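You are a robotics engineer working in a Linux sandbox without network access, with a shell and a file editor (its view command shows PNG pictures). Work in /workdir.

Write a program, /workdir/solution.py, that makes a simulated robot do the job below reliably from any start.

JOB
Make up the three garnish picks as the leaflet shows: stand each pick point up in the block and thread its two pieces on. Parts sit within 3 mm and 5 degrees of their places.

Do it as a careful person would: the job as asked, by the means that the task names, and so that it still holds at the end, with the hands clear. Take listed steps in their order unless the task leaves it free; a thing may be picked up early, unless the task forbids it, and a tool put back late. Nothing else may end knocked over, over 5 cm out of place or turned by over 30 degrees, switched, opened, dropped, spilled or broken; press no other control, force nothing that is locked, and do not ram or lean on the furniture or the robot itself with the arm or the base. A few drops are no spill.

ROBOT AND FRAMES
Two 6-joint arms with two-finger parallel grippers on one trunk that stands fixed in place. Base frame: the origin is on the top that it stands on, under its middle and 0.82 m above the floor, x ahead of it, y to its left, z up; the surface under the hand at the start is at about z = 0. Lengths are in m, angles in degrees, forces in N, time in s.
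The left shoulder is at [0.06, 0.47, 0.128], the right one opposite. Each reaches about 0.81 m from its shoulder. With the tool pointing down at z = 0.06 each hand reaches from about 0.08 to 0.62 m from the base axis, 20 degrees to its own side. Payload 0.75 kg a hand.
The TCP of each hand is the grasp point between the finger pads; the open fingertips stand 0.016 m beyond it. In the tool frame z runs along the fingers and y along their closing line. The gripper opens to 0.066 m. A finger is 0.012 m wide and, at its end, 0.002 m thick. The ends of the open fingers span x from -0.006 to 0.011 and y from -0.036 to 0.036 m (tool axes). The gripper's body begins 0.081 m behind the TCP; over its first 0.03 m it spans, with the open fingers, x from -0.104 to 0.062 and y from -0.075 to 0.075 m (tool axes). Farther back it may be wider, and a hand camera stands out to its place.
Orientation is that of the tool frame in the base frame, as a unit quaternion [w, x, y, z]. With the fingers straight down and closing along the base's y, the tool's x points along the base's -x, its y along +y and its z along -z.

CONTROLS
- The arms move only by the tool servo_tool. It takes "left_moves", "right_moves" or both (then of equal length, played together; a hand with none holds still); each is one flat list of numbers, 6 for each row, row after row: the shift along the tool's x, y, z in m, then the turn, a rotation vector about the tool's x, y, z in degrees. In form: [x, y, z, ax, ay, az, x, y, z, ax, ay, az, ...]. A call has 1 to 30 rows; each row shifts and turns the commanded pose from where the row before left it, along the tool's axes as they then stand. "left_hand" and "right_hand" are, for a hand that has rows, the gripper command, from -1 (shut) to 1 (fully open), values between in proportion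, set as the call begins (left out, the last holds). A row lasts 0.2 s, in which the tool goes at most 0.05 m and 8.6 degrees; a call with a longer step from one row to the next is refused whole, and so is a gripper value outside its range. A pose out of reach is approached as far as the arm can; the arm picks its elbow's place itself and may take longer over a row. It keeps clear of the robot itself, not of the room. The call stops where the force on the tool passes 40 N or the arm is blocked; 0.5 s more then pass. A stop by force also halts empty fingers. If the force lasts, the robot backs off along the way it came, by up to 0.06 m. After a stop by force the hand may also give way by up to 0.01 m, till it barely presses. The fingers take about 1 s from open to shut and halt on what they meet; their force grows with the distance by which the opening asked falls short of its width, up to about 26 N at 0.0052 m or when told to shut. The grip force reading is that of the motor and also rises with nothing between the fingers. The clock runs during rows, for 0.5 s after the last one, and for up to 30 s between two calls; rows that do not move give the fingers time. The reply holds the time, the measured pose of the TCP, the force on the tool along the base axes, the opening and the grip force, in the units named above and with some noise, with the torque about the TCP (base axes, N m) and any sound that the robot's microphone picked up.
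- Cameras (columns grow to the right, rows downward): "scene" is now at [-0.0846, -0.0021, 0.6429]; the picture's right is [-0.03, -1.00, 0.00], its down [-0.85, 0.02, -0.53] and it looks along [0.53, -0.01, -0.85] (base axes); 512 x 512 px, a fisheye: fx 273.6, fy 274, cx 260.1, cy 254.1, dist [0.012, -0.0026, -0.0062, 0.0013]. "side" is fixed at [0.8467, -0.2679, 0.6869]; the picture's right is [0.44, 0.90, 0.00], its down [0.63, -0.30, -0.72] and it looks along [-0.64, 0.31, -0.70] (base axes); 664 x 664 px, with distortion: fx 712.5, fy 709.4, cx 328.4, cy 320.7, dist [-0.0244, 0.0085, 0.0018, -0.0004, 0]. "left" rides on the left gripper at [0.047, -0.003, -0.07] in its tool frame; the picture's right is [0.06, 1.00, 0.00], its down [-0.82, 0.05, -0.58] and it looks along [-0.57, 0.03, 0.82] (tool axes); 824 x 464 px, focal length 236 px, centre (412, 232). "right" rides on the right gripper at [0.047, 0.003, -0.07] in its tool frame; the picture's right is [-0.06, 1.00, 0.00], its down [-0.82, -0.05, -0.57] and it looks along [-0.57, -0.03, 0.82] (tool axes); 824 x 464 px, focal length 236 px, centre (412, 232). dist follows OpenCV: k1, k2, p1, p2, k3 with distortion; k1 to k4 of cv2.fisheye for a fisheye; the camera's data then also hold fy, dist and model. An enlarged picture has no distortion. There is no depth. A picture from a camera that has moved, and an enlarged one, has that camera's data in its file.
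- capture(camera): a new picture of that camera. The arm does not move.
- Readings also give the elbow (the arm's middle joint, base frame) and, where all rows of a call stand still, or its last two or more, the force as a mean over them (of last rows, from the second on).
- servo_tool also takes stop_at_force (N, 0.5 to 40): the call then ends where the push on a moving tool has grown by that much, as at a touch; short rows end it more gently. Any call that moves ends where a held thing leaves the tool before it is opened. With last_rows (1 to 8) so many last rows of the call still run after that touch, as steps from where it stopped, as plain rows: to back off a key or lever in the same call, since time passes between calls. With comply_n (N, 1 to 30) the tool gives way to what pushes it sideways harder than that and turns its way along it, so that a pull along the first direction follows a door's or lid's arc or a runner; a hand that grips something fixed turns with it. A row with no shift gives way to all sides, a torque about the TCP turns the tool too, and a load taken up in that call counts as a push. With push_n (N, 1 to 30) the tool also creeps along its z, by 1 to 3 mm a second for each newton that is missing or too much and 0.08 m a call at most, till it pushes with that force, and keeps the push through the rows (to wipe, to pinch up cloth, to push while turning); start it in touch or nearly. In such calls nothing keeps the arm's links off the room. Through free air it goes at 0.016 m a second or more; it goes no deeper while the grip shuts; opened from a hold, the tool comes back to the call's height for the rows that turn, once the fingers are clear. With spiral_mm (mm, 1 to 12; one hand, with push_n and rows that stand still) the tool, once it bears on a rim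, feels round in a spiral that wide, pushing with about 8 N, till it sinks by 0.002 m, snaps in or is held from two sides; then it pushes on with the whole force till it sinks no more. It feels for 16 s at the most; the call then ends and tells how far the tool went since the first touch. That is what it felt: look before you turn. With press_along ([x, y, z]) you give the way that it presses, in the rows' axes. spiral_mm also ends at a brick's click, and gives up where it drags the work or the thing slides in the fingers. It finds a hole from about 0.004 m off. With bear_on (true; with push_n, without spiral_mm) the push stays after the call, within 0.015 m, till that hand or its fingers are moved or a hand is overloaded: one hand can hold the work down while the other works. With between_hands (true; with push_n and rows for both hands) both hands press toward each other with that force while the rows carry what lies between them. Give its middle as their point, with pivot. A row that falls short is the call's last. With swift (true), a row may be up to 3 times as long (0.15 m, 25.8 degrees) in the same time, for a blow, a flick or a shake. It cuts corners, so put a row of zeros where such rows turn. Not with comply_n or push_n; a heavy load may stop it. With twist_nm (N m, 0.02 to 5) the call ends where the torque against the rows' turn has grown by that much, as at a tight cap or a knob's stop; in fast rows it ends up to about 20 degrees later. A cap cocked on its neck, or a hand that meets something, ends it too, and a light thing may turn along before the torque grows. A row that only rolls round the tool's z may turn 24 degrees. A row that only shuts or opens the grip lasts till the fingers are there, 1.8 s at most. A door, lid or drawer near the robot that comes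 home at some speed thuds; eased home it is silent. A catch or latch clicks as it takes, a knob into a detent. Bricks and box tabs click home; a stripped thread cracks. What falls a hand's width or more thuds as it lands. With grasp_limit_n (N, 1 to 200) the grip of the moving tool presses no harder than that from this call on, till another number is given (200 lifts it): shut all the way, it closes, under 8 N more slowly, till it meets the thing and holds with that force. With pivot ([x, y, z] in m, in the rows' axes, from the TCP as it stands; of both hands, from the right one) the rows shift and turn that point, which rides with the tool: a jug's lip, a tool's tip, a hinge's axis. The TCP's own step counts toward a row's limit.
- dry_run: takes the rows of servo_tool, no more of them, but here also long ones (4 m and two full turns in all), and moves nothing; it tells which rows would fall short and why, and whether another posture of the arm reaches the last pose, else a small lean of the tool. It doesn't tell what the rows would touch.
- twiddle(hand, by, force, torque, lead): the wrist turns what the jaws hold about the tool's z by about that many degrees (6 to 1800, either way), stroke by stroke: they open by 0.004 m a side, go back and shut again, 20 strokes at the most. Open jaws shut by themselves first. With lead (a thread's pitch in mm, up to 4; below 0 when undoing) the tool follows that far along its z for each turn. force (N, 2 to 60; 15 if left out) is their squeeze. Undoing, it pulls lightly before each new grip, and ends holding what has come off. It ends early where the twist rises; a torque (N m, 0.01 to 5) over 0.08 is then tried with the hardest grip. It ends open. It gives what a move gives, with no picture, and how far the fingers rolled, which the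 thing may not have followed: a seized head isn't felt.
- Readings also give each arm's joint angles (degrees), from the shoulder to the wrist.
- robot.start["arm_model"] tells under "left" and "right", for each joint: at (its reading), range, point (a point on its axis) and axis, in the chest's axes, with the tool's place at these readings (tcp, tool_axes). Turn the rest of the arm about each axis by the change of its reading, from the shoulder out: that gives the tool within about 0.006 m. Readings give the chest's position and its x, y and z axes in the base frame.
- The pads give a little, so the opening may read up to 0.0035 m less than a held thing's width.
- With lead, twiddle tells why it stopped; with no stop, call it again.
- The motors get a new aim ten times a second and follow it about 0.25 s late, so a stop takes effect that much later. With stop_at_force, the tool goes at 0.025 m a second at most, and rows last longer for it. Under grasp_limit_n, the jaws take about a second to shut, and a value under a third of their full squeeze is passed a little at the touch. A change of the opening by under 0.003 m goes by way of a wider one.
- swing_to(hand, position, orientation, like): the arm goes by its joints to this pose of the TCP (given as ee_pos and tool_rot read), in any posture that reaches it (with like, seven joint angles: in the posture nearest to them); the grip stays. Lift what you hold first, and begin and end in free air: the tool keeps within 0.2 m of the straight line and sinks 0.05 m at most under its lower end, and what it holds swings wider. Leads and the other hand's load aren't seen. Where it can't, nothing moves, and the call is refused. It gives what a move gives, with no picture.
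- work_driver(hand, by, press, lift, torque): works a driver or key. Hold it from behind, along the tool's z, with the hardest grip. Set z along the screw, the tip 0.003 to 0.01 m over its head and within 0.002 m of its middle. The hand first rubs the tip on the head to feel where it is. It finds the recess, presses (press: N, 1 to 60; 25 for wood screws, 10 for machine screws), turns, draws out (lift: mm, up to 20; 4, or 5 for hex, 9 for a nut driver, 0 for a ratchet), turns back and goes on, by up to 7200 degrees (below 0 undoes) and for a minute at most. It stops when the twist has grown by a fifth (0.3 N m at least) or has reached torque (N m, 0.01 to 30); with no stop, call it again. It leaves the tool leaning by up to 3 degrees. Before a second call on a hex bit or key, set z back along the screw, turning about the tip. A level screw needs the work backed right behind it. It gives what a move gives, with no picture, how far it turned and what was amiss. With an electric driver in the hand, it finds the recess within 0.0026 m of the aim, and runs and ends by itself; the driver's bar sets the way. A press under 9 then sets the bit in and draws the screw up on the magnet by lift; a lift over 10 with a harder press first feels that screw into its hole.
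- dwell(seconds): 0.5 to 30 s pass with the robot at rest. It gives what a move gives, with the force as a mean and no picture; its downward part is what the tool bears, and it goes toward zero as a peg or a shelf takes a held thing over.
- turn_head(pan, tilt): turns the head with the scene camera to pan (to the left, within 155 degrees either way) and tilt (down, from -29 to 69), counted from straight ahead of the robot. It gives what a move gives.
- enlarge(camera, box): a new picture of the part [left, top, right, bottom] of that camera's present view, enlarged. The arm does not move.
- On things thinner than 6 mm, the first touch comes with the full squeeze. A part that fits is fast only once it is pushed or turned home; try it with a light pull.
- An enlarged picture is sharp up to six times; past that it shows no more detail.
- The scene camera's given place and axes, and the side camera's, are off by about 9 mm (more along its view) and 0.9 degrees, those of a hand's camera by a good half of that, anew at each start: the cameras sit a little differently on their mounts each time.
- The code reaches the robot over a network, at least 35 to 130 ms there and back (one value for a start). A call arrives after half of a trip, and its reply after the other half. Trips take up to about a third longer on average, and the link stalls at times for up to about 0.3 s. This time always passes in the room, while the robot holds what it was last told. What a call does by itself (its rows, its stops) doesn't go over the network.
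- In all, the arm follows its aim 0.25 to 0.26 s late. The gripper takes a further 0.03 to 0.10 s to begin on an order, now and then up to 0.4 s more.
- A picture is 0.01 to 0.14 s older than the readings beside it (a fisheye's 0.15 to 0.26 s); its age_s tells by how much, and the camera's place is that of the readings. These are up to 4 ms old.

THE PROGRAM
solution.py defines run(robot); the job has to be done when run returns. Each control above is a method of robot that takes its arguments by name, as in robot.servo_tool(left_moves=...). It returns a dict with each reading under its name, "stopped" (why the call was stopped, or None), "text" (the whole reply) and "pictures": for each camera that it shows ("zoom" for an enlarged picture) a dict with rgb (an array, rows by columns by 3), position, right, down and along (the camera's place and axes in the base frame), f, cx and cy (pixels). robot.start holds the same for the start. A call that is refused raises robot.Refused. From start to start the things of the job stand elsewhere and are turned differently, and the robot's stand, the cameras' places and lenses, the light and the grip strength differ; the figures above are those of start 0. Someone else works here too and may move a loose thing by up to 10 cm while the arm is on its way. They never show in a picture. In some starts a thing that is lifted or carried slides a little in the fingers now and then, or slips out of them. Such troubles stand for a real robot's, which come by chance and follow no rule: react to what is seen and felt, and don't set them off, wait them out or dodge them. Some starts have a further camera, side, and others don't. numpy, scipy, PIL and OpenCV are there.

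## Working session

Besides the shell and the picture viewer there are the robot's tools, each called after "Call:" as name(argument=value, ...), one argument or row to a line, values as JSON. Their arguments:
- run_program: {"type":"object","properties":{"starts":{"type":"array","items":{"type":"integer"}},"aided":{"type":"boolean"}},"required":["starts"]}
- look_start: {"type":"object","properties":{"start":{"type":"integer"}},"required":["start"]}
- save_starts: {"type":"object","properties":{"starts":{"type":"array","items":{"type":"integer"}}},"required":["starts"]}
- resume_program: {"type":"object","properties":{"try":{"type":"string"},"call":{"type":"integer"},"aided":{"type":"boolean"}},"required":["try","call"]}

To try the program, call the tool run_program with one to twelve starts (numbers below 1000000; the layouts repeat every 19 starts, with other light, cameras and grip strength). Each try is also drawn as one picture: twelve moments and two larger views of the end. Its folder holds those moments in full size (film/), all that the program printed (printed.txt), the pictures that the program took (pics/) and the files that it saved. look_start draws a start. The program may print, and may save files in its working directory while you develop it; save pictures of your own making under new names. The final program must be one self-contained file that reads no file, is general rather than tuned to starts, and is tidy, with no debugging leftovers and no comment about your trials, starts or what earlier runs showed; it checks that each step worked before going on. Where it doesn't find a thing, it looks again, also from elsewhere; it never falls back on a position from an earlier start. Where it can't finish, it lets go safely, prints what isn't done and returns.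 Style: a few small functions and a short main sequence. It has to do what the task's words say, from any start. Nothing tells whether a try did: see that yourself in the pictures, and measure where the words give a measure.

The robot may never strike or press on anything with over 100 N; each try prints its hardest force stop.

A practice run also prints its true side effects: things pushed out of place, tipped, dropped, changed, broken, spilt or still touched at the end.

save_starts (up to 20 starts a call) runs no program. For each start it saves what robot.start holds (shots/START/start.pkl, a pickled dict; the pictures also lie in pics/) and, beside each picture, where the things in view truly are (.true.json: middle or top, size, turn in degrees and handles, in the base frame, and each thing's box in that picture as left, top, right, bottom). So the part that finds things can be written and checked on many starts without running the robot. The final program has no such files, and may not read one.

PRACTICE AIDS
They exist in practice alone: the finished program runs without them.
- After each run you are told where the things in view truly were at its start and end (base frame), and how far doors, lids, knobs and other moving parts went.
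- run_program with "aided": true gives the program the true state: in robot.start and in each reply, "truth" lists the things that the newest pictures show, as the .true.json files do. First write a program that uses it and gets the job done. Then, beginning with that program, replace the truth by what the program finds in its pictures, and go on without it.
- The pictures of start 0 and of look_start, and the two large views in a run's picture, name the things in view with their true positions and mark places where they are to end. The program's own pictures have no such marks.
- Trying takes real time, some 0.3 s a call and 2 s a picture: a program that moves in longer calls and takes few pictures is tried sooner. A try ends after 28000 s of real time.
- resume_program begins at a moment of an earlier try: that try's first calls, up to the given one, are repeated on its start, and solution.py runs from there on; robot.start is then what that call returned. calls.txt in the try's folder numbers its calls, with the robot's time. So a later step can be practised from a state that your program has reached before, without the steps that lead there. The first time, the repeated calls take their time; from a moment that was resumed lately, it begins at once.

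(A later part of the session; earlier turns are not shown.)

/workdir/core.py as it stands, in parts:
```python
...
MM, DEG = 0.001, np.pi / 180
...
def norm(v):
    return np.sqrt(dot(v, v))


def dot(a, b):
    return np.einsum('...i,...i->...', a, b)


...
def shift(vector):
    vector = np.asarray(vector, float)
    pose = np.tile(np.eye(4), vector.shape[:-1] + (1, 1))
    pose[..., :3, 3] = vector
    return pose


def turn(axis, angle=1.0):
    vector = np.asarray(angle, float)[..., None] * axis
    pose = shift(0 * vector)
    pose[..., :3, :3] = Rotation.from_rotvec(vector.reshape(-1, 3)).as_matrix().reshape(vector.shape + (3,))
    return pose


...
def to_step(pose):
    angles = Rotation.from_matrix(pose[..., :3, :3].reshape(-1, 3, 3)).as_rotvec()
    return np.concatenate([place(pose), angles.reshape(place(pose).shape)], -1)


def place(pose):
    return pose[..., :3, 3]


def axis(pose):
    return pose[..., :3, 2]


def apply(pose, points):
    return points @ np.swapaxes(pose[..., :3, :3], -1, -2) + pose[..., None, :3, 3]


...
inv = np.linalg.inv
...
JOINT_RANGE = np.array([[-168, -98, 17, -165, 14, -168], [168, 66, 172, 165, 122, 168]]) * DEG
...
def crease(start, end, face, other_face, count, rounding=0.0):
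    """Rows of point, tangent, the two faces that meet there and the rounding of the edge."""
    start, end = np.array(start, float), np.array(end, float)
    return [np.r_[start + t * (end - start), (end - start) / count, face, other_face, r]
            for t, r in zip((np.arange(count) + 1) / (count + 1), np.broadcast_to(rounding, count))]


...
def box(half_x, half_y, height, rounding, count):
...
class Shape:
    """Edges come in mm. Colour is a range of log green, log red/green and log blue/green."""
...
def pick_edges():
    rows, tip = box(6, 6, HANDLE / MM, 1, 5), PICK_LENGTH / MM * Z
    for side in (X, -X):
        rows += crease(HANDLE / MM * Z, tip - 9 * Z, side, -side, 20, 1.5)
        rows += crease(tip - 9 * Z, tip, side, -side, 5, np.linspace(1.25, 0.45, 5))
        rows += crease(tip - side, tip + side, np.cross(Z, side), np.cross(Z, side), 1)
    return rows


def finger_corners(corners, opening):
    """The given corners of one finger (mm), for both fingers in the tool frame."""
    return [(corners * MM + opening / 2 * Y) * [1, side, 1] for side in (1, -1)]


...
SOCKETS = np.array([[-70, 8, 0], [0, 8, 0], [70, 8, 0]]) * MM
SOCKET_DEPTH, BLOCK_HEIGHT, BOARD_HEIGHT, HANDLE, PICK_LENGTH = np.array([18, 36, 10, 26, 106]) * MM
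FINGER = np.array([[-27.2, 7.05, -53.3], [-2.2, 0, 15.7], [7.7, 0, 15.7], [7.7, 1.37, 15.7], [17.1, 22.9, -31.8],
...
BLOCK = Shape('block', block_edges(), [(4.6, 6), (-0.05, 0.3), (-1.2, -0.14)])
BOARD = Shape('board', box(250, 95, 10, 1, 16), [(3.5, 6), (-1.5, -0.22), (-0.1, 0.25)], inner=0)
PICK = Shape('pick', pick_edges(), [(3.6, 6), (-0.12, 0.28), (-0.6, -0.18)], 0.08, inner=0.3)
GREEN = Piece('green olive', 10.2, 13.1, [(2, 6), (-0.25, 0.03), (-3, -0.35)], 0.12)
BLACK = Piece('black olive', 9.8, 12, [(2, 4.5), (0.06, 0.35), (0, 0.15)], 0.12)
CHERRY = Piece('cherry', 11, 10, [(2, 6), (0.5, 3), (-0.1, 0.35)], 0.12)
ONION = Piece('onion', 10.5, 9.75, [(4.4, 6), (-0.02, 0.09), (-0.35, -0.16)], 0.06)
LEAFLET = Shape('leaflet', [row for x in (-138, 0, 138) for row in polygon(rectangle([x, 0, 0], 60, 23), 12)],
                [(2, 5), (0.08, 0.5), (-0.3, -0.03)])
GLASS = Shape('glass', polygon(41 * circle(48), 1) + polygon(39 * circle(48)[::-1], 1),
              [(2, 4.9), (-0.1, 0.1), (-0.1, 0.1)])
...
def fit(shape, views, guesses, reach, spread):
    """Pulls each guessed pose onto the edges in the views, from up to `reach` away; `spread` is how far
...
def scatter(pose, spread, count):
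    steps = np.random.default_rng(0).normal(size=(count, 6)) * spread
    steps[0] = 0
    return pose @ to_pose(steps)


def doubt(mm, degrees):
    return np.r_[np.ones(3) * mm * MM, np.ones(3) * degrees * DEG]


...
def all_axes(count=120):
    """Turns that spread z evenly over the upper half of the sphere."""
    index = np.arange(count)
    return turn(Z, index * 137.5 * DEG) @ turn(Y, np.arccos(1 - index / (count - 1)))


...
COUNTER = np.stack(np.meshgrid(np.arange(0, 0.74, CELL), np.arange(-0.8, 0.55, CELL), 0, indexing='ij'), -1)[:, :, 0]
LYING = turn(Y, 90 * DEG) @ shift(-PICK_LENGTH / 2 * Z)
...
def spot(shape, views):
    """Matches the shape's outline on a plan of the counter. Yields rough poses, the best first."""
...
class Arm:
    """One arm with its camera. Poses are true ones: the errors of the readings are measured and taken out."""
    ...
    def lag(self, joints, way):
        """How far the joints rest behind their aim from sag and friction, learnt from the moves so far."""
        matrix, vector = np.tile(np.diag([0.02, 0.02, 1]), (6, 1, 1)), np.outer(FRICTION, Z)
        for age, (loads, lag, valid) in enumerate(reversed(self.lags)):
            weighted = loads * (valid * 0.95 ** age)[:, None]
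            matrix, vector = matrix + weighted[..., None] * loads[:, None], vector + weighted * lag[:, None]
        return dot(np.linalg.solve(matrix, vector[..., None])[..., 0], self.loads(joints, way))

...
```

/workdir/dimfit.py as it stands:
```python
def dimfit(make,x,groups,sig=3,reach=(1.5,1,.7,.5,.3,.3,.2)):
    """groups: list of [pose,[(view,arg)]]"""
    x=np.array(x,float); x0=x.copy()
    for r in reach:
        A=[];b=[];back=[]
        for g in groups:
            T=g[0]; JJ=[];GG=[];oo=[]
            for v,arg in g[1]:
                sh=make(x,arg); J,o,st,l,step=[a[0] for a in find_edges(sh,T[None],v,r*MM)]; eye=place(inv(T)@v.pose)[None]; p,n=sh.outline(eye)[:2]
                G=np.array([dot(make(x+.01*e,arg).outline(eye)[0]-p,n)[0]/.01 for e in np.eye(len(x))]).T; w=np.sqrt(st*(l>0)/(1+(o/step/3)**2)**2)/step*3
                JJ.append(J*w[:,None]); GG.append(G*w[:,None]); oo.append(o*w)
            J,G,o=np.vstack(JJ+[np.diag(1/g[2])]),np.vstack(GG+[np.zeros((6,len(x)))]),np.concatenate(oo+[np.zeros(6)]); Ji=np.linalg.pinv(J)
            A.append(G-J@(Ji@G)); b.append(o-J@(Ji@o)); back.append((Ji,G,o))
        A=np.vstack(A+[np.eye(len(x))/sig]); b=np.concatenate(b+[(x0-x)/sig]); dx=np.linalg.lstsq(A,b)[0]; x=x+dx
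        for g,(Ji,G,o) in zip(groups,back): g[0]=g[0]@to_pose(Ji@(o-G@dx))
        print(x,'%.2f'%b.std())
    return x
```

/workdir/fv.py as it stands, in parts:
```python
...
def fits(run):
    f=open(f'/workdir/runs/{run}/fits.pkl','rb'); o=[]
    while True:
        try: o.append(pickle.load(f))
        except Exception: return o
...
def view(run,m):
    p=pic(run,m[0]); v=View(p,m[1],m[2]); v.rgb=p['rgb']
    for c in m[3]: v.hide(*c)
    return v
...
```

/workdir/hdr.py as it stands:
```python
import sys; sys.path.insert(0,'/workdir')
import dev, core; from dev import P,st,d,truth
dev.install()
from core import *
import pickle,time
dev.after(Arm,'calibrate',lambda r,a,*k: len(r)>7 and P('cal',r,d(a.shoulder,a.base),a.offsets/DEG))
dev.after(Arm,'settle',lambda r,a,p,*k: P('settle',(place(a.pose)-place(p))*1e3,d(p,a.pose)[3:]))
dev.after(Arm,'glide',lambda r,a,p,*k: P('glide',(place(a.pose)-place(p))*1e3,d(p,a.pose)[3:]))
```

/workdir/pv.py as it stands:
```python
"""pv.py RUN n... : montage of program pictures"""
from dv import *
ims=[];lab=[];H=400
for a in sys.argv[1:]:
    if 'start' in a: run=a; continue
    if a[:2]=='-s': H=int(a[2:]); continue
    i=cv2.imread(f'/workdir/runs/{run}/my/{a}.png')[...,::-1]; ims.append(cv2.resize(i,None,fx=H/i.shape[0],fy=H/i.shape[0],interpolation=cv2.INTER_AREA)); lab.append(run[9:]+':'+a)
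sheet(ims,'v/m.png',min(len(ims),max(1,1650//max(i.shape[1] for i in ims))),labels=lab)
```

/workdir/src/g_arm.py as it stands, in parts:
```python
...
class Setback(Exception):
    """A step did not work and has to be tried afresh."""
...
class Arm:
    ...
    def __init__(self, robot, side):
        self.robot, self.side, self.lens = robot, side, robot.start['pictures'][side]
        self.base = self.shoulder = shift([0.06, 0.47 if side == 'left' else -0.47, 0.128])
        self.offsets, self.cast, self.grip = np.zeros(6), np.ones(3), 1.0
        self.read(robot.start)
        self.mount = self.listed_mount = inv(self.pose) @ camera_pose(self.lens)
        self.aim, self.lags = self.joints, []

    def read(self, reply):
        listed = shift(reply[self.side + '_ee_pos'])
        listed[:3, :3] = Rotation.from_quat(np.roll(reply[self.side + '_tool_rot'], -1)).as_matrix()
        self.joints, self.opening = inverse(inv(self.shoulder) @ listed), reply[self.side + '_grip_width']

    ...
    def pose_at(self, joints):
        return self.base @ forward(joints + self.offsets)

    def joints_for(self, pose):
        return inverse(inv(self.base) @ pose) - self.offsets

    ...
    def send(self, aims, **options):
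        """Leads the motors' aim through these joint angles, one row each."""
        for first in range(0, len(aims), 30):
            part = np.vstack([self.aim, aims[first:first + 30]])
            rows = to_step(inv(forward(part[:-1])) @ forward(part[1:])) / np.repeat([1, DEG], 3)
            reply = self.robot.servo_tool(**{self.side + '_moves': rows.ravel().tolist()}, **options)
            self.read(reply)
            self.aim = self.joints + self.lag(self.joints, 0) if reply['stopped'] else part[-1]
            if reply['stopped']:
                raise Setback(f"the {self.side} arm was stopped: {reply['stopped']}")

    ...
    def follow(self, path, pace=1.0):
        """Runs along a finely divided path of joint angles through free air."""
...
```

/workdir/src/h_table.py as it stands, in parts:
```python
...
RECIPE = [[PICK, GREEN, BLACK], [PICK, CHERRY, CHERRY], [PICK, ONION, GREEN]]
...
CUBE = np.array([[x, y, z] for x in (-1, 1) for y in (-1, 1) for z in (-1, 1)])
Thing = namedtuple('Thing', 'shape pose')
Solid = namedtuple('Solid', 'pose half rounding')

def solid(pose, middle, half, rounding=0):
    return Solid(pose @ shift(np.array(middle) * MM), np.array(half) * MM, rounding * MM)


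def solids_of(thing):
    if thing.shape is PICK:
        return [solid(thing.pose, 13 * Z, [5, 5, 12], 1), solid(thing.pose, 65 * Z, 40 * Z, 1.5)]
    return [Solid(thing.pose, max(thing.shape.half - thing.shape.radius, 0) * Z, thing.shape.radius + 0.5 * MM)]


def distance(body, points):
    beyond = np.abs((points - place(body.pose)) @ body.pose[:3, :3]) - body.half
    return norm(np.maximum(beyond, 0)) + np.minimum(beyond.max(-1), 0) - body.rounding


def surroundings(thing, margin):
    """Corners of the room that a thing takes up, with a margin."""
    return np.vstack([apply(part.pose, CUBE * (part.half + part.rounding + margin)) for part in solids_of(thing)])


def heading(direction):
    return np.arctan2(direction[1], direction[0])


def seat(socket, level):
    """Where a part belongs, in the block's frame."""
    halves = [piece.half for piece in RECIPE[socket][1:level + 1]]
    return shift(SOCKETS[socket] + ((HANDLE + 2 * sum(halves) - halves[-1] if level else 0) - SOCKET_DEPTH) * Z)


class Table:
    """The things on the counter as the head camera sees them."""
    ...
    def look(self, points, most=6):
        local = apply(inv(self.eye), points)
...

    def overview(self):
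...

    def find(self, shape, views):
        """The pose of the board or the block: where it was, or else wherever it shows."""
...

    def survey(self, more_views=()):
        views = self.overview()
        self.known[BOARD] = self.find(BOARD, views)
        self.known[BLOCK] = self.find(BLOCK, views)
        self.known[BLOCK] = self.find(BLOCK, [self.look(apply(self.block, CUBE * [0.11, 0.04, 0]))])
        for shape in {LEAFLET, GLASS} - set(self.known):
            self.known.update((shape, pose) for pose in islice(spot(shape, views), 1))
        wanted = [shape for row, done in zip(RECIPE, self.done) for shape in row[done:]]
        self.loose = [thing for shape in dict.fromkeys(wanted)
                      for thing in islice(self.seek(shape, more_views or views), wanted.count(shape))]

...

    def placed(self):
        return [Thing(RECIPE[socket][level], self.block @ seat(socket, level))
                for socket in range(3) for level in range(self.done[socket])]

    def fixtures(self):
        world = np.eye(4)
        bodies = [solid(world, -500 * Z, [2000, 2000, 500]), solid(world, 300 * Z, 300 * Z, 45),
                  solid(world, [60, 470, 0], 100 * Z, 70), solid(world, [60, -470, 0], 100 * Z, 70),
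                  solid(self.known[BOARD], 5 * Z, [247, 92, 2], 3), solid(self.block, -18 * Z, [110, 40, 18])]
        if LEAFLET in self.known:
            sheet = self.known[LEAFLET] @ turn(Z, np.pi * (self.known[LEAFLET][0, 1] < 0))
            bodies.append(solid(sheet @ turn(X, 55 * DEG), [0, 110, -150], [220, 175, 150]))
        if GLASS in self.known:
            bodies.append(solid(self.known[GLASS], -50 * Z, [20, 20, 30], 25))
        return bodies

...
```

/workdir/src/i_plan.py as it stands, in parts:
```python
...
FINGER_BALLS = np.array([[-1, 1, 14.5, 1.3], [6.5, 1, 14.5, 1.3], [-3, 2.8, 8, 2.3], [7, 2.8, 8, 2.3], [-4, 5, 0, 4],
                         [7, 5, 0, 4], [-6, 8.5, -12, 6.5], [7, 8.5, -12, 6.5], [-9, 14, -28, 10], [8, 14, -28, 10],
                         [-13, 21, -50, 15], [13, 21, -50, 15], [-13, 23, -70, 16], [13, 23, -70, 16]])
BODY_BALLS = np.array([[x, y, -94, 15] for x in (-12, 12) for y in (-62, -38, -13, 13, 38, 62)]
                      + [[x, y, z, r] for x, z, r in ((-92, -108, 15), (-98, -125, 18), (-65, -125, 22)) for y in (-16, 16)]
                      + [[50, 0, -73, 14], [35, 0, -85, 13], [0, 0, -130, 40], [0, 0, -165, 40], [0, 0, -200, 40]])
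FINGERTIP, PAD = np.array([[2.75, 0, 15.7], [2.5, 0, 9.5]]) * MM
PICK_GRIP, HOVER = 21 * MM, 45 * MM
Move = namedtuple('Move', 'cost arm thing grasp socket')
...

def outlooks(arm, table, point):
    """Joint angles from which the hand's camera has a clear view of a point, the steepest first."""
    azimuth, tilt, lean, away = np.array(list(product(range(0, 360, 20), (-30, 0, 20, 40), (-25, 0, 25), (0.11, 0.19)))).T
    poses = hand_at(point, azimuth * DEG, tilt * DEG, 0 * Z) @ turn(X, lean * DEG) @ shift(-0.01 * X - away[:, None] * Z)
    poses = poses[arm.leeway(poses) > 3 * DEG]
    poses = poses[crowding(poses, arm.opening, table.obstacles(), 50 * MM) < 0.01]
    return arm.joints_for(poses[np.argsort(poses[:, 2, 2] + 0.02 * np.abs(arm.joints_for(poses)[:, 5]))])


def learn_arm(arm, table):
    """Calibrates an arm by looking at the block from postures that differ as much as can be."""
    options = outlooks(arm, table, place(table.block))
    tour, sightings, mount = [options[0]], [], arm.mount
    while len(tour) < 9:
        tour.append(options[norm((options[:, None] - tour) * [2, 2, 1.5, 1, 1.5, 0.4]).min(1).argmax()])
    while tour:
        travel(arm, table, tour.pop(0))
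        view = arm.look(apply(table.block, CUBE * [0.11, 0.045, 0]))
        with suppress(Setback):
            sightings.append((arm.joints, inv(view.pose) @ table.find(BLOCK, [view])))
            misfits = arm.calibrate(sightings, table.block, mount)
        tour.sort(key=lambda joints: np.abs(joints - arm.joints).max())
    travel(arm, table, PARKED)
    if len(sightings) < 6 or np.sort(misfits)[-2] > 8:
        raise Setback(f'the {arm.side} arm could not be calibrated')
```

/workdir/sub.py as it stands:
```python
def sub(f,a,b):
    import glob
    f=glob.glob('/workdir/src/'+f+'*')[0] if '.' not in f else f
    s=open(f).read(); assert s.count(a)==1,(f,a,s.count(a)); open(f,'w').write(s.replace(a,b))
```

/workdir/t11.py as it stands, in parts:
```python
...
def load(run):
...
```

View /workdir/v/m2.png

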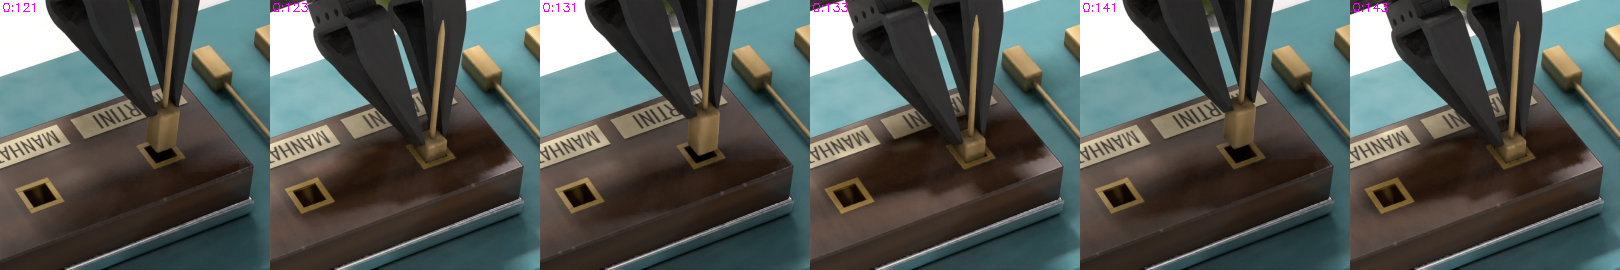

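View /workdir/v/m.png

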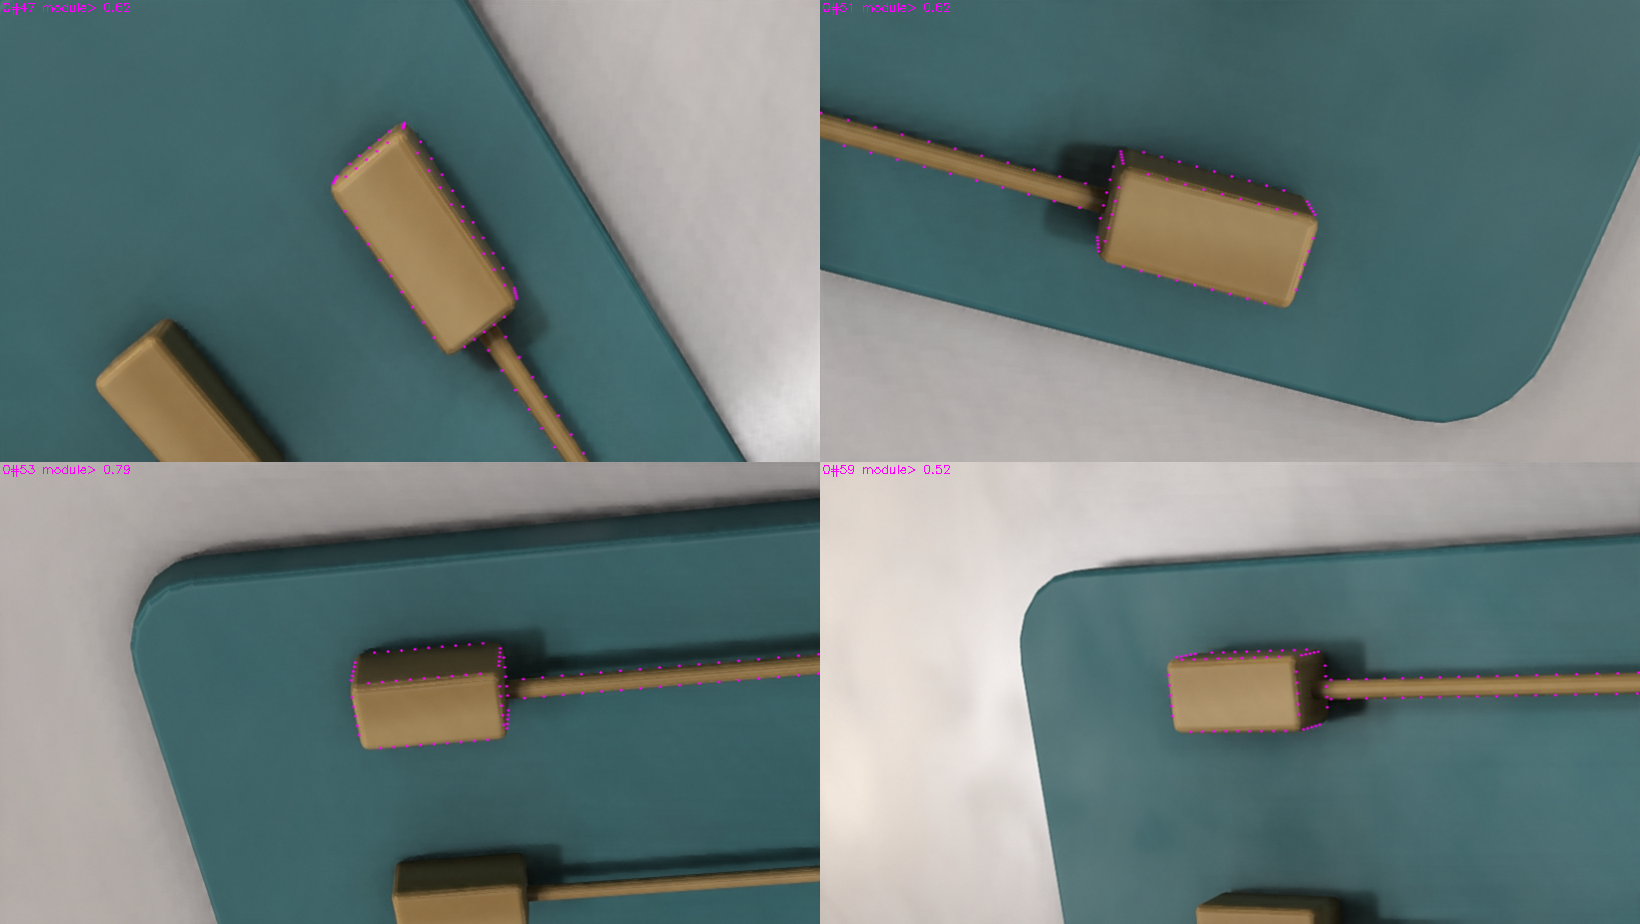

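```bash
cd /workdir && cat > t12.py <<'E'
from fv import *
import dimfit as D
for k in dir(core):
    if not k.startswith('_'): setattr(D,k,getattr(core,k))
run='017_start0'; F=fits(run)
def make(x,arg):
    w,r,h,L,s,c=x
    rows, tip = box(w, w, h, r, 5), L * Z
    for side in (X, -X):
        rows += crease(h * Z, tip - c * Z, side, -side, 20, s)
        rows += crease(tip - c * Z, tip, side, -side, 5, np.linspace(1.25, 0.45, 5))
        rows += crease(tip - side, tip + side, np.cross(Z, side), np.cross(Z, side), 1)
    return Shape('pick',rows,[(3.2, 6), (-0.12, 0.28), (-0.6, -0.1)],.08,inner=.3)
vs=[(view(run,F[i][2][0]),0) for i in range(46,61)]
g=[[F[49][-1][0],vs,doubt(5,3)]]
x=D.dimfit(make,[6,1,26,106,1.5,9],g); print(to_step(inv(F[46][3][0])@g[0][0])/doubt(1,1))
sh=make(x,0)
for v,_ in vs:
    T,q=fit(sh,[v],scatter(g[0][0],doubt(2,2),40),3*MM,doubt(3,3)); print('%.2f'%q,to_step(inv(g[0][0])@T)/doubt(1,1))
E
python t12.py
```

```text
[  5.81   0.46  25.62 104.05   1.34   9.  ] 1.73
[  5.85   0.72  25.72 104.12   1.33   9.  ] 2.05
[  5.85   0.83  25.77 104.09   1.35   9.  ] 2.26
[  5.86   0.9   25.79 104.09   1.36   9.  ] 2.28
[  5.87   0.98  25.82 104.14   1.37   9.  ] 2.25
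[  5.88   1.05  25.84 104.17   1.37   9.  ] 2.24
[  5.9    1.13  25.86 104.18   1.38   9.  ] 2.22
[ 0.68  0.2   1.22  0.26 -0.31 -0.74]
0.56 [-1.26 -0.09 -0.3  -0.15 -2.48 -0.78]
0.76 [-0.14 -0.29  0.    0.19  0.84  0.88]
0.68 [-1.01  0.49  0.13  0.09 -0.31 -0.81]
0.80 [ 0.56  0.28 -0.06 -0.02 -0.58  0.66]
0.80 [ 0.26  0.02  0.04  0.18 -0.47  0.42]
0.82 [ 0.34 -0.02  0.03  0.23 -0.89  0.31]
0.62 [-0.1   0.15 -0.06  0.16  0.06  0.3 ]
0.71 [-1.23  0.75  0.1   0.25  0.42 -3.33]
0.69 [-0.04  0.02  0.08  0.19 -0.4   0.39]
0.81 [ 0.02  0.04  0.16 -0.16  0.25 -0.08]
0.67 [ 0.31 -0.2   0.04  0.02 -0.26  0.57]
0.64 [ 0.26 -0.22  0.03  0.07 -0.19  0.52]
0.53 [-0.06  0.46 -0.2   0.2   0.1  -0.26]
0.65 [-0.04  0.45 -0.21  0.18  0.17  0.3 ]
0.52 [0.49 0.26 0.01 0.21 0.1  1.13]
```

```bash
cd /workdir
python - <<'E'
from sub import sub
sub('d_','box(6, 6, HANDLE / MM, 1, 5)','box(5.9, 5.9, HANDLE / MM, 1, 5)')
sub('d_','20, 1.5)','20, 1.4)')
sub('d_','26, 106]','26, 104]')
sub('d_','[(3.6, 6), (-0.12, 0.28), (-0.6, -0.18)]','[(3.4, 6), (-0.12, 0.28), (-0.6, -0.16)]')
sub('g_','''self.aim = self.joints + self.lag(self.joints, 0) if reply['stopped'] else part[-1]''','''self.aim = self.joints if reply['stopped'] else part[-1]''')
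sub('g_','self.offsets, self.cast, self.grip = np.zeros(6), np.ones(3), 1.0','self.offsets, self.cast, self.load = np.zeros(6), np.ones(3), None')
s=open('src/h_table.py').read()
i=s.index('    def survey'); j=s.index('    def placed')
s=s[:i]+'''    def survey(self):
        """Finds the board, the block, what stands about and the parts that are still loose."""
        views = self.overview()
        self.known[BOARD] = self.find(BOARD, views)
        self.known[BLOCK] = self.find(BLOCK, views)
        self.known[BLOCK] = self.find(BLOCK, [self.look(apply(self.block, BLOCK_TOP))])
        for shape in (LEAFLET, GLASS):
            self.known.update((shape, pose) for pose in islice(spot(shape, views), 1))
        before, self.loose = self.loose, []
        self.seek(views, self.look, before)

    def seek(self, views, look, before=()):
        """Adds the missing parts that show in these views, each new one after a closer look."""
        wanted = [shape for row, done in zip(RECIPE, self.done) for shape in row[done:]]
        for shape in dict.fromkeys(wanted):
            for guess in islice(spot(shape, views), 25):
                thing = self.rested(Thing(shape, guess), views[0])
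                same = [old for old in before if old.shape is shape and norm(middle(old) - middle(thing)) < 5 * MM]
                if len(self.all_of(shape)) < wanted.count(shape) and self.room(middle(thing)) > 2 * MM:
                    with suppress(Setback):
                        thing = same[0] if same else self.rested(*sight(look, thing, ROUGH, 0.4))
                        self.loose += [thing] * int(self.room(middle(thing)) > 2 * MM)

    def all_of(self, shape):
        return [thing for thing in self.loose if thing.shape is shape]

    def forget(self, thing):
        self.loose = [other for other in self.loose if other is not thing]

    def room(self, points):
        return np.min([distance(body, points) for body in self.obstacles()], 0)

    def rested(self, thing, view):
        """The thing moved along the line of sight until it lies on the block, the board or the counter."""
        ray, rise = middle(thing) - place(view.pose), width(thing, Z) / 2
        for top, half in ((self.block, [0.11, 0.04]), (self.known[BOARD] @ shift(BOARD_HEIGHT * Z), [0.25, 0.095]),
                          (np.eye(4), np.inf)):
            way = ray * (rise - dot(middle(thing) - place(top), axis(top))) / dot(ray, axis(top))
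            if (np.abs((middle(thing) + way - place(top)) @ top[:3, :2]) < half).all():
                return Thing(thing.shape, shift(way) @ thing.pose)

'''+s[j:]
s=s.replace('''def heading(''','''def middle(thing):
    return place(solids_of(thing)[0].pose)


def width(thing, direction=Y):
    shape = thing.shape
    return 12 * MM if shape is PICK else 2 * np.interp(dot(axis(thing.pose), direction) ** 2, [0, 1], [shape.radius, shape.half])


def sight(look, thing, spread, least=0.3):
    """Takes a close look at a thing that should be about here. Gives the thing as seen, and the view."""
    spread = np.minimum(spread, doubt(3, 3)) if thing.shape is PICK else spread
    guesses = scatter(thing.pose, spread * 0.7, 60)
    if spread[3] > 15 * DEG:
        guesses[12:] = shift(place(guesses[12:])) @ all_axes(48)
    view = look(surroundings(thing, 12 * MM))
    pose, share = fit(thing.shape, [view], guesses, 3 * MM, spread)
    if share < least:
        raise Setback(f'the {thing.shape.name} is not where it should be')
    return Thing(thing.shape, pose), view


def heading(''')
s=s.replace("Thing = namedtuple","BLOCK_TOP, ROUGH = CUBE * [0.11, 0.045, 0], doubt(3, 20)\nThing = namedtuple")
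s=s.replace('def solid(pose, middle, half, rounding=0):\n    return Solid(pose @ shift(np.array(middle)','def solid(pose, centre, half, rounding=0):\n    return Solid(pose @ shift(np.array(centre)')
open('src/h_table.py','w').write(s)

s=open('src/i_plan.py').read()
i=s.index('PICK_GRIP, HOVER')
s=s[:i]+'''PICK_GRIP, HOVER, DOABLE = 21 * MM, 45 * MM * Z, 1.5
SPINS = turn(Z, np.arange(0, 360, 15) * DEG)
EITHER_END_UP = np.concatenate([SPINS, SPINS @ turn(X, np.pi)])
Goal = namedtuple('Goal', 'poses rise')  # The poses in which a part may be let go, and the way up from them.
Move = namedtuple('Move', 'cost arm thing grasp goal')


def hand_at(point, azimuth, tilt, held=PAD):
    """A tool pose with `held` at the point and the fingers leaning toward the azimuth."""
    return shift(point) @ turn(Z, azimuth) @ turn(Y, np.pi - tilt) @ shift(-held)


def crowding(poses, opening, obstacles, room=4 * MM, load=None):
    """A cost for each tool pose: none with room to spare, one where the hand touches something."""
    sides = [np.c_[side, FINGER_BALLS[:, 3] * MM] for side in finger_corners(FINGER_BALLS[:, :3], opening)]
    carried = [np.pad(surroundings(load, 0), ((0, 0), (0, 1)))] if load else []
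    balls = np.vstack([BODY_BALLS * MM] + sides + carried)
    centres = apply(poses, balls[:, :3])
    gaps = [((distance(body, centres) - balls[:, 3]) / (room + 0.7 * balls[:, 3])).min(-1) for body in obstacles]
    return (np.maximum(1 - np.array(gaps), 0) ** 3).sum(0)


def awkwardness(arm, poses, rise, opening, obstacles):
    """A cost for coming down by `rise` to each tool pose."""
    way = shift(np.linspace(0, 1, 5)[:, None, None] ** 2 * rise) @ poses
    leeway = arm.leeway(way).min(0)
    cost = np.where(leeway > 0, np.maximum(1 - leeway / (20 * DEG), 0) ** 2, 50 - leeway)
    cost[leeway > 0] += crowding(way[:, leeway > 0], opening, obstacles).max(0)
    return cost


def grasps(thing):
    """The tool poses that take hold of a thing across its axis or by its flat ends, grouped by their tilt."""
    if thing.shape is PICK:
        point, held, turns = place(thing.pose @ shift(PICK_GRIP * Z)) + 0.5 * MM * Z, FINGERTIP, np.array([0, np.pi])
    else:
        point, held = place(thing.pose), PAD
        turns = np.arange(0, 360, 15 if norm(axis(thing.pose)[:2]) < 0.12 else 90) * DEG
    return [hand_at(point, heading(axis(thing.pose)) + turns, tilt * DEG, held) for tilt in range(-50, 51, 10)]


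def best_goal(arm, load, goal, obstacles):
    """The least cost of bringing a load (a thing in the tool frame) to the goal, and the tool's pose there."""
    poses = goal.poses @ inv(load.pose)
    poses = poses[np.argsort(poses[:, 2, 2])][:max(1, (poses[:, 2, 2] < -0.3).sum())]
    costs = awkwardness(arm, poses, goal.rise, width(load) + 10 * MM, obstacles)
    costs += 0.6 * (poses[:, 2, 0] + 0.4) ** 2 + 50 * (poses[:, 2, 2] > -0.3)
    return costs.min(), poses[costs.argmin()]


def best_move(arms, thing, goal, obstacles):
    """The arm and grasp that best bring a thing to the goal."""
    best = Move(np.inf, arms[0], thing, None, goal)
    for arm, poses in product(arms, grasps(thing)):
        costs = awkwardness(arm, poses, HOVER, width(thing) + 12 * MM, obstacles)
        costs += 0.02 * norm(arm.joints_for(poses)[:, [3, 5]])
        for index in np.argsort(costs)[:3]:
            if costs[index] < min(best.cost, 50):
                onward = best_goal(arm, Thing(thing.shape, inv(poses[index]) @ thing.pose), goal, obstacles)[0]
                best = min(best, Move(costs[index] + onward, arm, thing, poses[index], goal), key=cost_of)
    return best


def cost_of(move):
    return move.cost


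def goal_at(pick, socket, level):
    """The goal of a part, given the pose of the pick in its socket."""
    if level == 0:
        return Goal(pick @ shift(4 * MM * Z) @ SPINS[::6], 0.09 * axis(pick))
    release = inv(seat(socket, 0)) @ seat(socket, level) @ shift(12 * MM * Z)
    return Goal(pick @ release @ EITHER_END_UP, (PICK_LENGTH + 32 * MM - release[2, 3]) * axis(pick))


def move_to(arms, table, socket, things, standing=()):
    """The best move of one of these things to a socket, with picks taken to stand in further sockets."""
    goal = goal_at(table.block @ seat(socket, 0), socket, table.done[socket])
    more = [part for other in standing for part in solids_of(Thing(PICK, table.block @ seat(other, 0)))]
    return min((best_move(arms, thing, goal, table.obstacles(but=thing) + more) for thing in things), key=cost_of)


def next_socket(arms, table):
    """The leaflet has the picks first, then the lower pieces, then the upper. No pick may bar the way of the next."""
    due = [socket for socket in range(3) if table.done[socket] == min(table.done)]
    if min(table.done) > 0:
        return min(due, key=lambda socket: move_to(arms, table, socket, table.parts_for(socket)).cost)
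    return min(permutations(due), key=lambda order: sum(
        move_to(arms, table, socket, [Thing(PICK, pose) for pose in rests(table, PICK)[:24:2]], order[:index]).cost
        for index, socket in enumerate(order)))[0]


def rests(table, shape):
    """Poses in which a part can be laid down in the open, those with the most room first."""
    spots = COUNTER[70:215:10, 280:520:10].reshape(-1, 3)
    edge = distance(solid(table.known[BOARD], 0 * Z, [250, 95, 500]), spots)
    spots = spots + np.outer(edge < 0, BOARD_HEIGHT * Z)
    room = np.min([distance(body, spots) for body in table.obstacles()[2:]] + [2 * np.abs(edge)], 0)
    spots = spots[np.argsort(0.1 * norm(spots - [0.3, 0, 0]) - np.minimum(room, 0.1))[:40:5]]
    if shape is PICK:
        return (shift(spots[:, None] + 6 * MM * Z) @ SPINS[::2] @ LYING).reshape(-1, 4, 4)
    lying = shift(spots[:, None] + shape.radius * Z) @ SPINS[:12:3] @ turn(Y, np.pi / 2)
    return np.concatenate([shift(spots + shape.half * Z), lying.reshape(-1, 4, 4)])


def travel(arm, table, joints):
    """Swings the arm to these joint angles in an arc just high enough to clear everything."""
    along, obstacles = np.linspace(0, 1, 60)[:, None], table.obstacles()
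    line = arm.joints + (joints - arm.joints) * (1 - np.cos(np.pi * along)) / 2
    arcs = np.array([[0, -lift, fold, 0, 0, 0] for lift in (0, 4, 8, 14, 22, 32) for fold in (0, -15, 15)]) * DEG
    paths = line + np.sin(np.pi * along) * arcs[:, None]
    costs = crowding(arm.pose_at(paths), arm.opening, obstacles, 30 * MM, arm.load).mean(1) + 0.05 * norm(arcs)
    costs += 10 * np.abs(paths - paths.clip(*JOINT_RANGE)).mean(1).max(1)
    arm.follow(paths[costs.argmin()])


'''+s[s.index('def outlooks'):]
s=s.replace('CUBE * [0.11, 0.045, 0]','BLOCK_TOP')
open('src/i_plan.py','w').write(s)
sub('h_','''    def forget(''','''    def parts_for(self, socket):
        return self.all_of(RECIPE[socket][self.done[socket]])

    def forget(''')
sub('h_','''        bodies = [solid(world, -500 * Z, [2000, 2000, 500]), solid(world, 300 * Z, 300 * Z, 45),
                  solid(world, [60, 470, 0], 100 * Z, 70), solid(world, [60, -470, 0], 100 * Z, 70),
                  solid(self.known[BOARD], 5 * Z, [247, 92, 2], 3), solid(self.block, -18 * Z, [110, 40, 18])]''','''        bodies = [solid(world, -500 * Z, [2000, 2000, 500]), solid(self.known[BOARD], 5 * Z, [250, 95, 5]),
                  solid(self.block, -18 * Z, [110, 40, 18]), solid(world, 300 * Z, 300 * Z, 45),
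                  solid(world, [60, 470, 0], 100 * Z, 70), solid(world, [60, -470, 0], 100 * Z, 70)]''')
E
python build.py; ls shots/3 shots/3/pics; cat > offl.py <<'E'
from fv import *
N={'green olive':GREEN,'black olive':BLACK,'pitted cherry':CHERRY,'pearl onion':ONION}
class R: pass
def setup(s):
    r=R(); r.start=pickle.load(open(f'shots/{s}/start.pkl','rb')); arms=[Arm(r,h) for h in('left','right')]
    T={}
    for f in glob.glob(f'shots/{s}/pics/*.true.json'):
        j=json.load(open(f)); j=j if isinstance(j,list) else j.get('things',j)
        for x in j: T[x['name'],tuple(x['centre'])]=x
    t=Table.__new__(Table); t.known={}; t.loose=[]; t.done=[0,0,0]
    for x in T.values():
        n=x['name']; p=shift(x['centre'])@turn(Z,x.get('yaw',0)*DEG)
        if n=='pick block': t.known[BLOCK]=turn(Y,0)@shift(x['centre'])@turn(Y,-x['tilt']*DEG*np.sign(.29-x['centre'][0]))@turn(Z,x['yaw']*DEG)@shift(.0186*Z)
        elif 'board' in n: t.known[BOARD]=p@shift(-.005*Z)
        elif 'leaflet' in n: t.known[LEAFLET]=p@shift([0,-.105,-.093])
        elif n=='bamboo pick': t.loose.append(Thing(PICK,p@turn(Z,np.pi/2)@LYING))
        elif n in N: t.loose.append(Thing(N[n],p@turn(X,x['tilt']*DEG)))
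    t.known[GLASS]=shift([.245,-.49,.092])
    return arms,t
if __name__=='__main__':
  for s in map(int,sys.argv[1:]):
    arms,t=setup(s); o=[]; t0=time.time()
    while min(t.done)<3:
        try: k=next_socket(arms,t)
        except ValueError: o.append('missing'); break
        m=move_to(arms,t,k,t.parts_for(k)); o.append('%d%s%.2f/%s'%(k,m.arm.side[0],m.cost,'-' if m.grasp is None else '%d'%round(np.arcsin(-m.grasp[2,0])/DEG))); t.forget(m.thing); t.done[k]+=1
    print(s,*o,'%.0fs'%(time.time()-t0),flush=True)
E
export OPENBLAS_NUM_THREADS=1; (python offl.py 0 1 2 3 4 5 6 7 8 9 > v/a.txt 2>&1 & python offl.py 10 11 12 13 14 15 16 17 18 > v/b.txt 2>&1; wait); cat v/a.txt v/b.txt; python - <<'E'
import pickle,numpy as np
for s in (0,1,2,12):
    a,t,tr,n=pickle.load(open(f'/workdir/runs/012_start{s}/state.pkl','rb')); L=t['known']['leaflet']; print(L[:3,3],np.degrees(np.arctan2(L[1,0],L[0,0])),t['known']['glass'][:3,3] if 'glass' in t['known'] else None)
E
```

```text
880 lines
shots/3:
pics
start.pkl

shots/3/pics:
000_left.json
000_left.png
000_left.true.json
000_right.json
000_right.png
000_right.true.json
000_scene.json
000_scene.png
000_scene.true.json
000_side.json
000_side.png
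000_side.true.json
0 0l0.13/-40 1l0.13/-40 2l1.62/-20 0l0.04/20 2r0.08/10 1r0.08/10 0r0.05/30 1r0.09/10 2l0.44/-20 16s
1 0l0.09/-40 1l0.16/-30 2l0.16/-30 0l0.00/20 1l0.06/0 2l0.06/0 0l0.00/20 2l0.00/20 1r1.74/50 17s
2 0l0.13/-40 1l0.13/-40 2l2.77/-30 0l0.00/20 1r0.08/10 2r0.08/10 2r0.00/20 0l0.03/30 1l0.08/10 18s
3 0l0.20/-30 1l0.13/-40 2l0.30/-20 0l0.00/20 1r0.08/10 2l0.09/10 0l0.01/20 2r0.03/20 1r0.21/-40 17s
4 0l0.20/-40 1l0.29/-50 2r0.48/-30 0r0.05/20 1r0.07/10 2r0.11/10 0r0.05/20 1r0.07/10 2r0.64/-20 16s
5 0l0.09/-40 1l0.09/-40 2l0.09/-40 0r0.00/30 1r0.06/0 2r0.13/10 0r0.00/20 2l0.01/10 1r0.06/0 18s
6 0l0.12/-40 1l0.14/-40 2l0.22/-30 0l0.00/20 1r0.05/-20 2r0.13/20 2l0.00/20 1l0.29/-20 0r0.40/-40 16s
7 0l0.13/-40 1l0.13/-40 2l1.62/-20 0l0.00/20 1r0.04/20 2r0.08/10 0r0.01/30 2r0.05/20 1r0.09/10 19s
8 0l0.18/-50 1l0.20/-40 2l0.25/-40 0r0.02/20 1r0.10/10 2r0.11/10 2r0.03/20 0r0.03/20 1r0.11/10 20s
9 1l0.15/-40 0r0.30/-20 2r1.83/-20 0r0.03/10 1r0.09/10 2r0.49/10 0l0.01/30 2r0.11/0 1linf/- 15s
10 0l0.13/-40 1l0.13/-40 2l2.26/-30 0l0.01/20 1r0.08/10 2r0.08/10 2r0.01/20 0r0.04/30 1r0.11/10 19s
11 0l0.13/-40 1l0.13/-40 2l1.63/-20 2r0.08/10 1l0.09/10 0r0.10/40 0r0.04/30 1r0.11/20 2r0.50/-20 16s
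12 0l0.58/-30 1l50.21/-20 2l50.25/-40 0r0.01/20 2r0.08/10 1r0.10/20 2r0.02/20 0r0.03/20 1r0.15/30 19s
13 0l0.13/-40 1l0.13/-40 2l1.76/-20 0r0.07/30 1r0.08/10 2r0.09/10 2r0.03/20 0r0.05/30 1l0.15/10 18s
14 0l0.15/-40 1l0.13/-40 2l0.21/-30 0r0.03/20 1r0.09/10 2r0.09/10 2r0.03/10 0r0.05/20 1r0.15/10 17s
15 0l0.13/-40 1l0.13/-40 2l1.89/-20 0l0.00/20 1r0.08/10 2r0.09/10 0l0.01/20 1r0.10/10 2r0.40/-40 18s
16 0l0.13/-40 1l0.14/-40 2l0.37/-30 0r0.01/20 1r0.08/10 2r0.13/10 0r0.03/10 2r0.05/20 1r0.12/10 18s
17 0l0.12/-40 1l0.13/-40 2l1.50/-20 0l0.02/20 2r0.08/10 1l0.08/10 0l0.02/20 2l0.40/-40 1r0.74/-20 18s
18 0l0.16/-40 1l0.20/-30 2l0.20/-30 0l0.00/20 1r0.08/10 2r0.10/10 0r0.03/10 1r0.08/10 2r0.44/-20 16s
[ 0.588 -0.098  0.04 ] 84.0 [ 0.234 -0.504  0.092]
[0.562 0.006 0.04 ] 112.0 [ 0.244 -0.492  0.092]
[0.294 0.114 0.04 ] 91.99999999999999 [ 0.244 -0.49   0.092]
[ 0.55  -0.068  0.04 ] 84.0 [ 0.25  -0.496  0.092]
```

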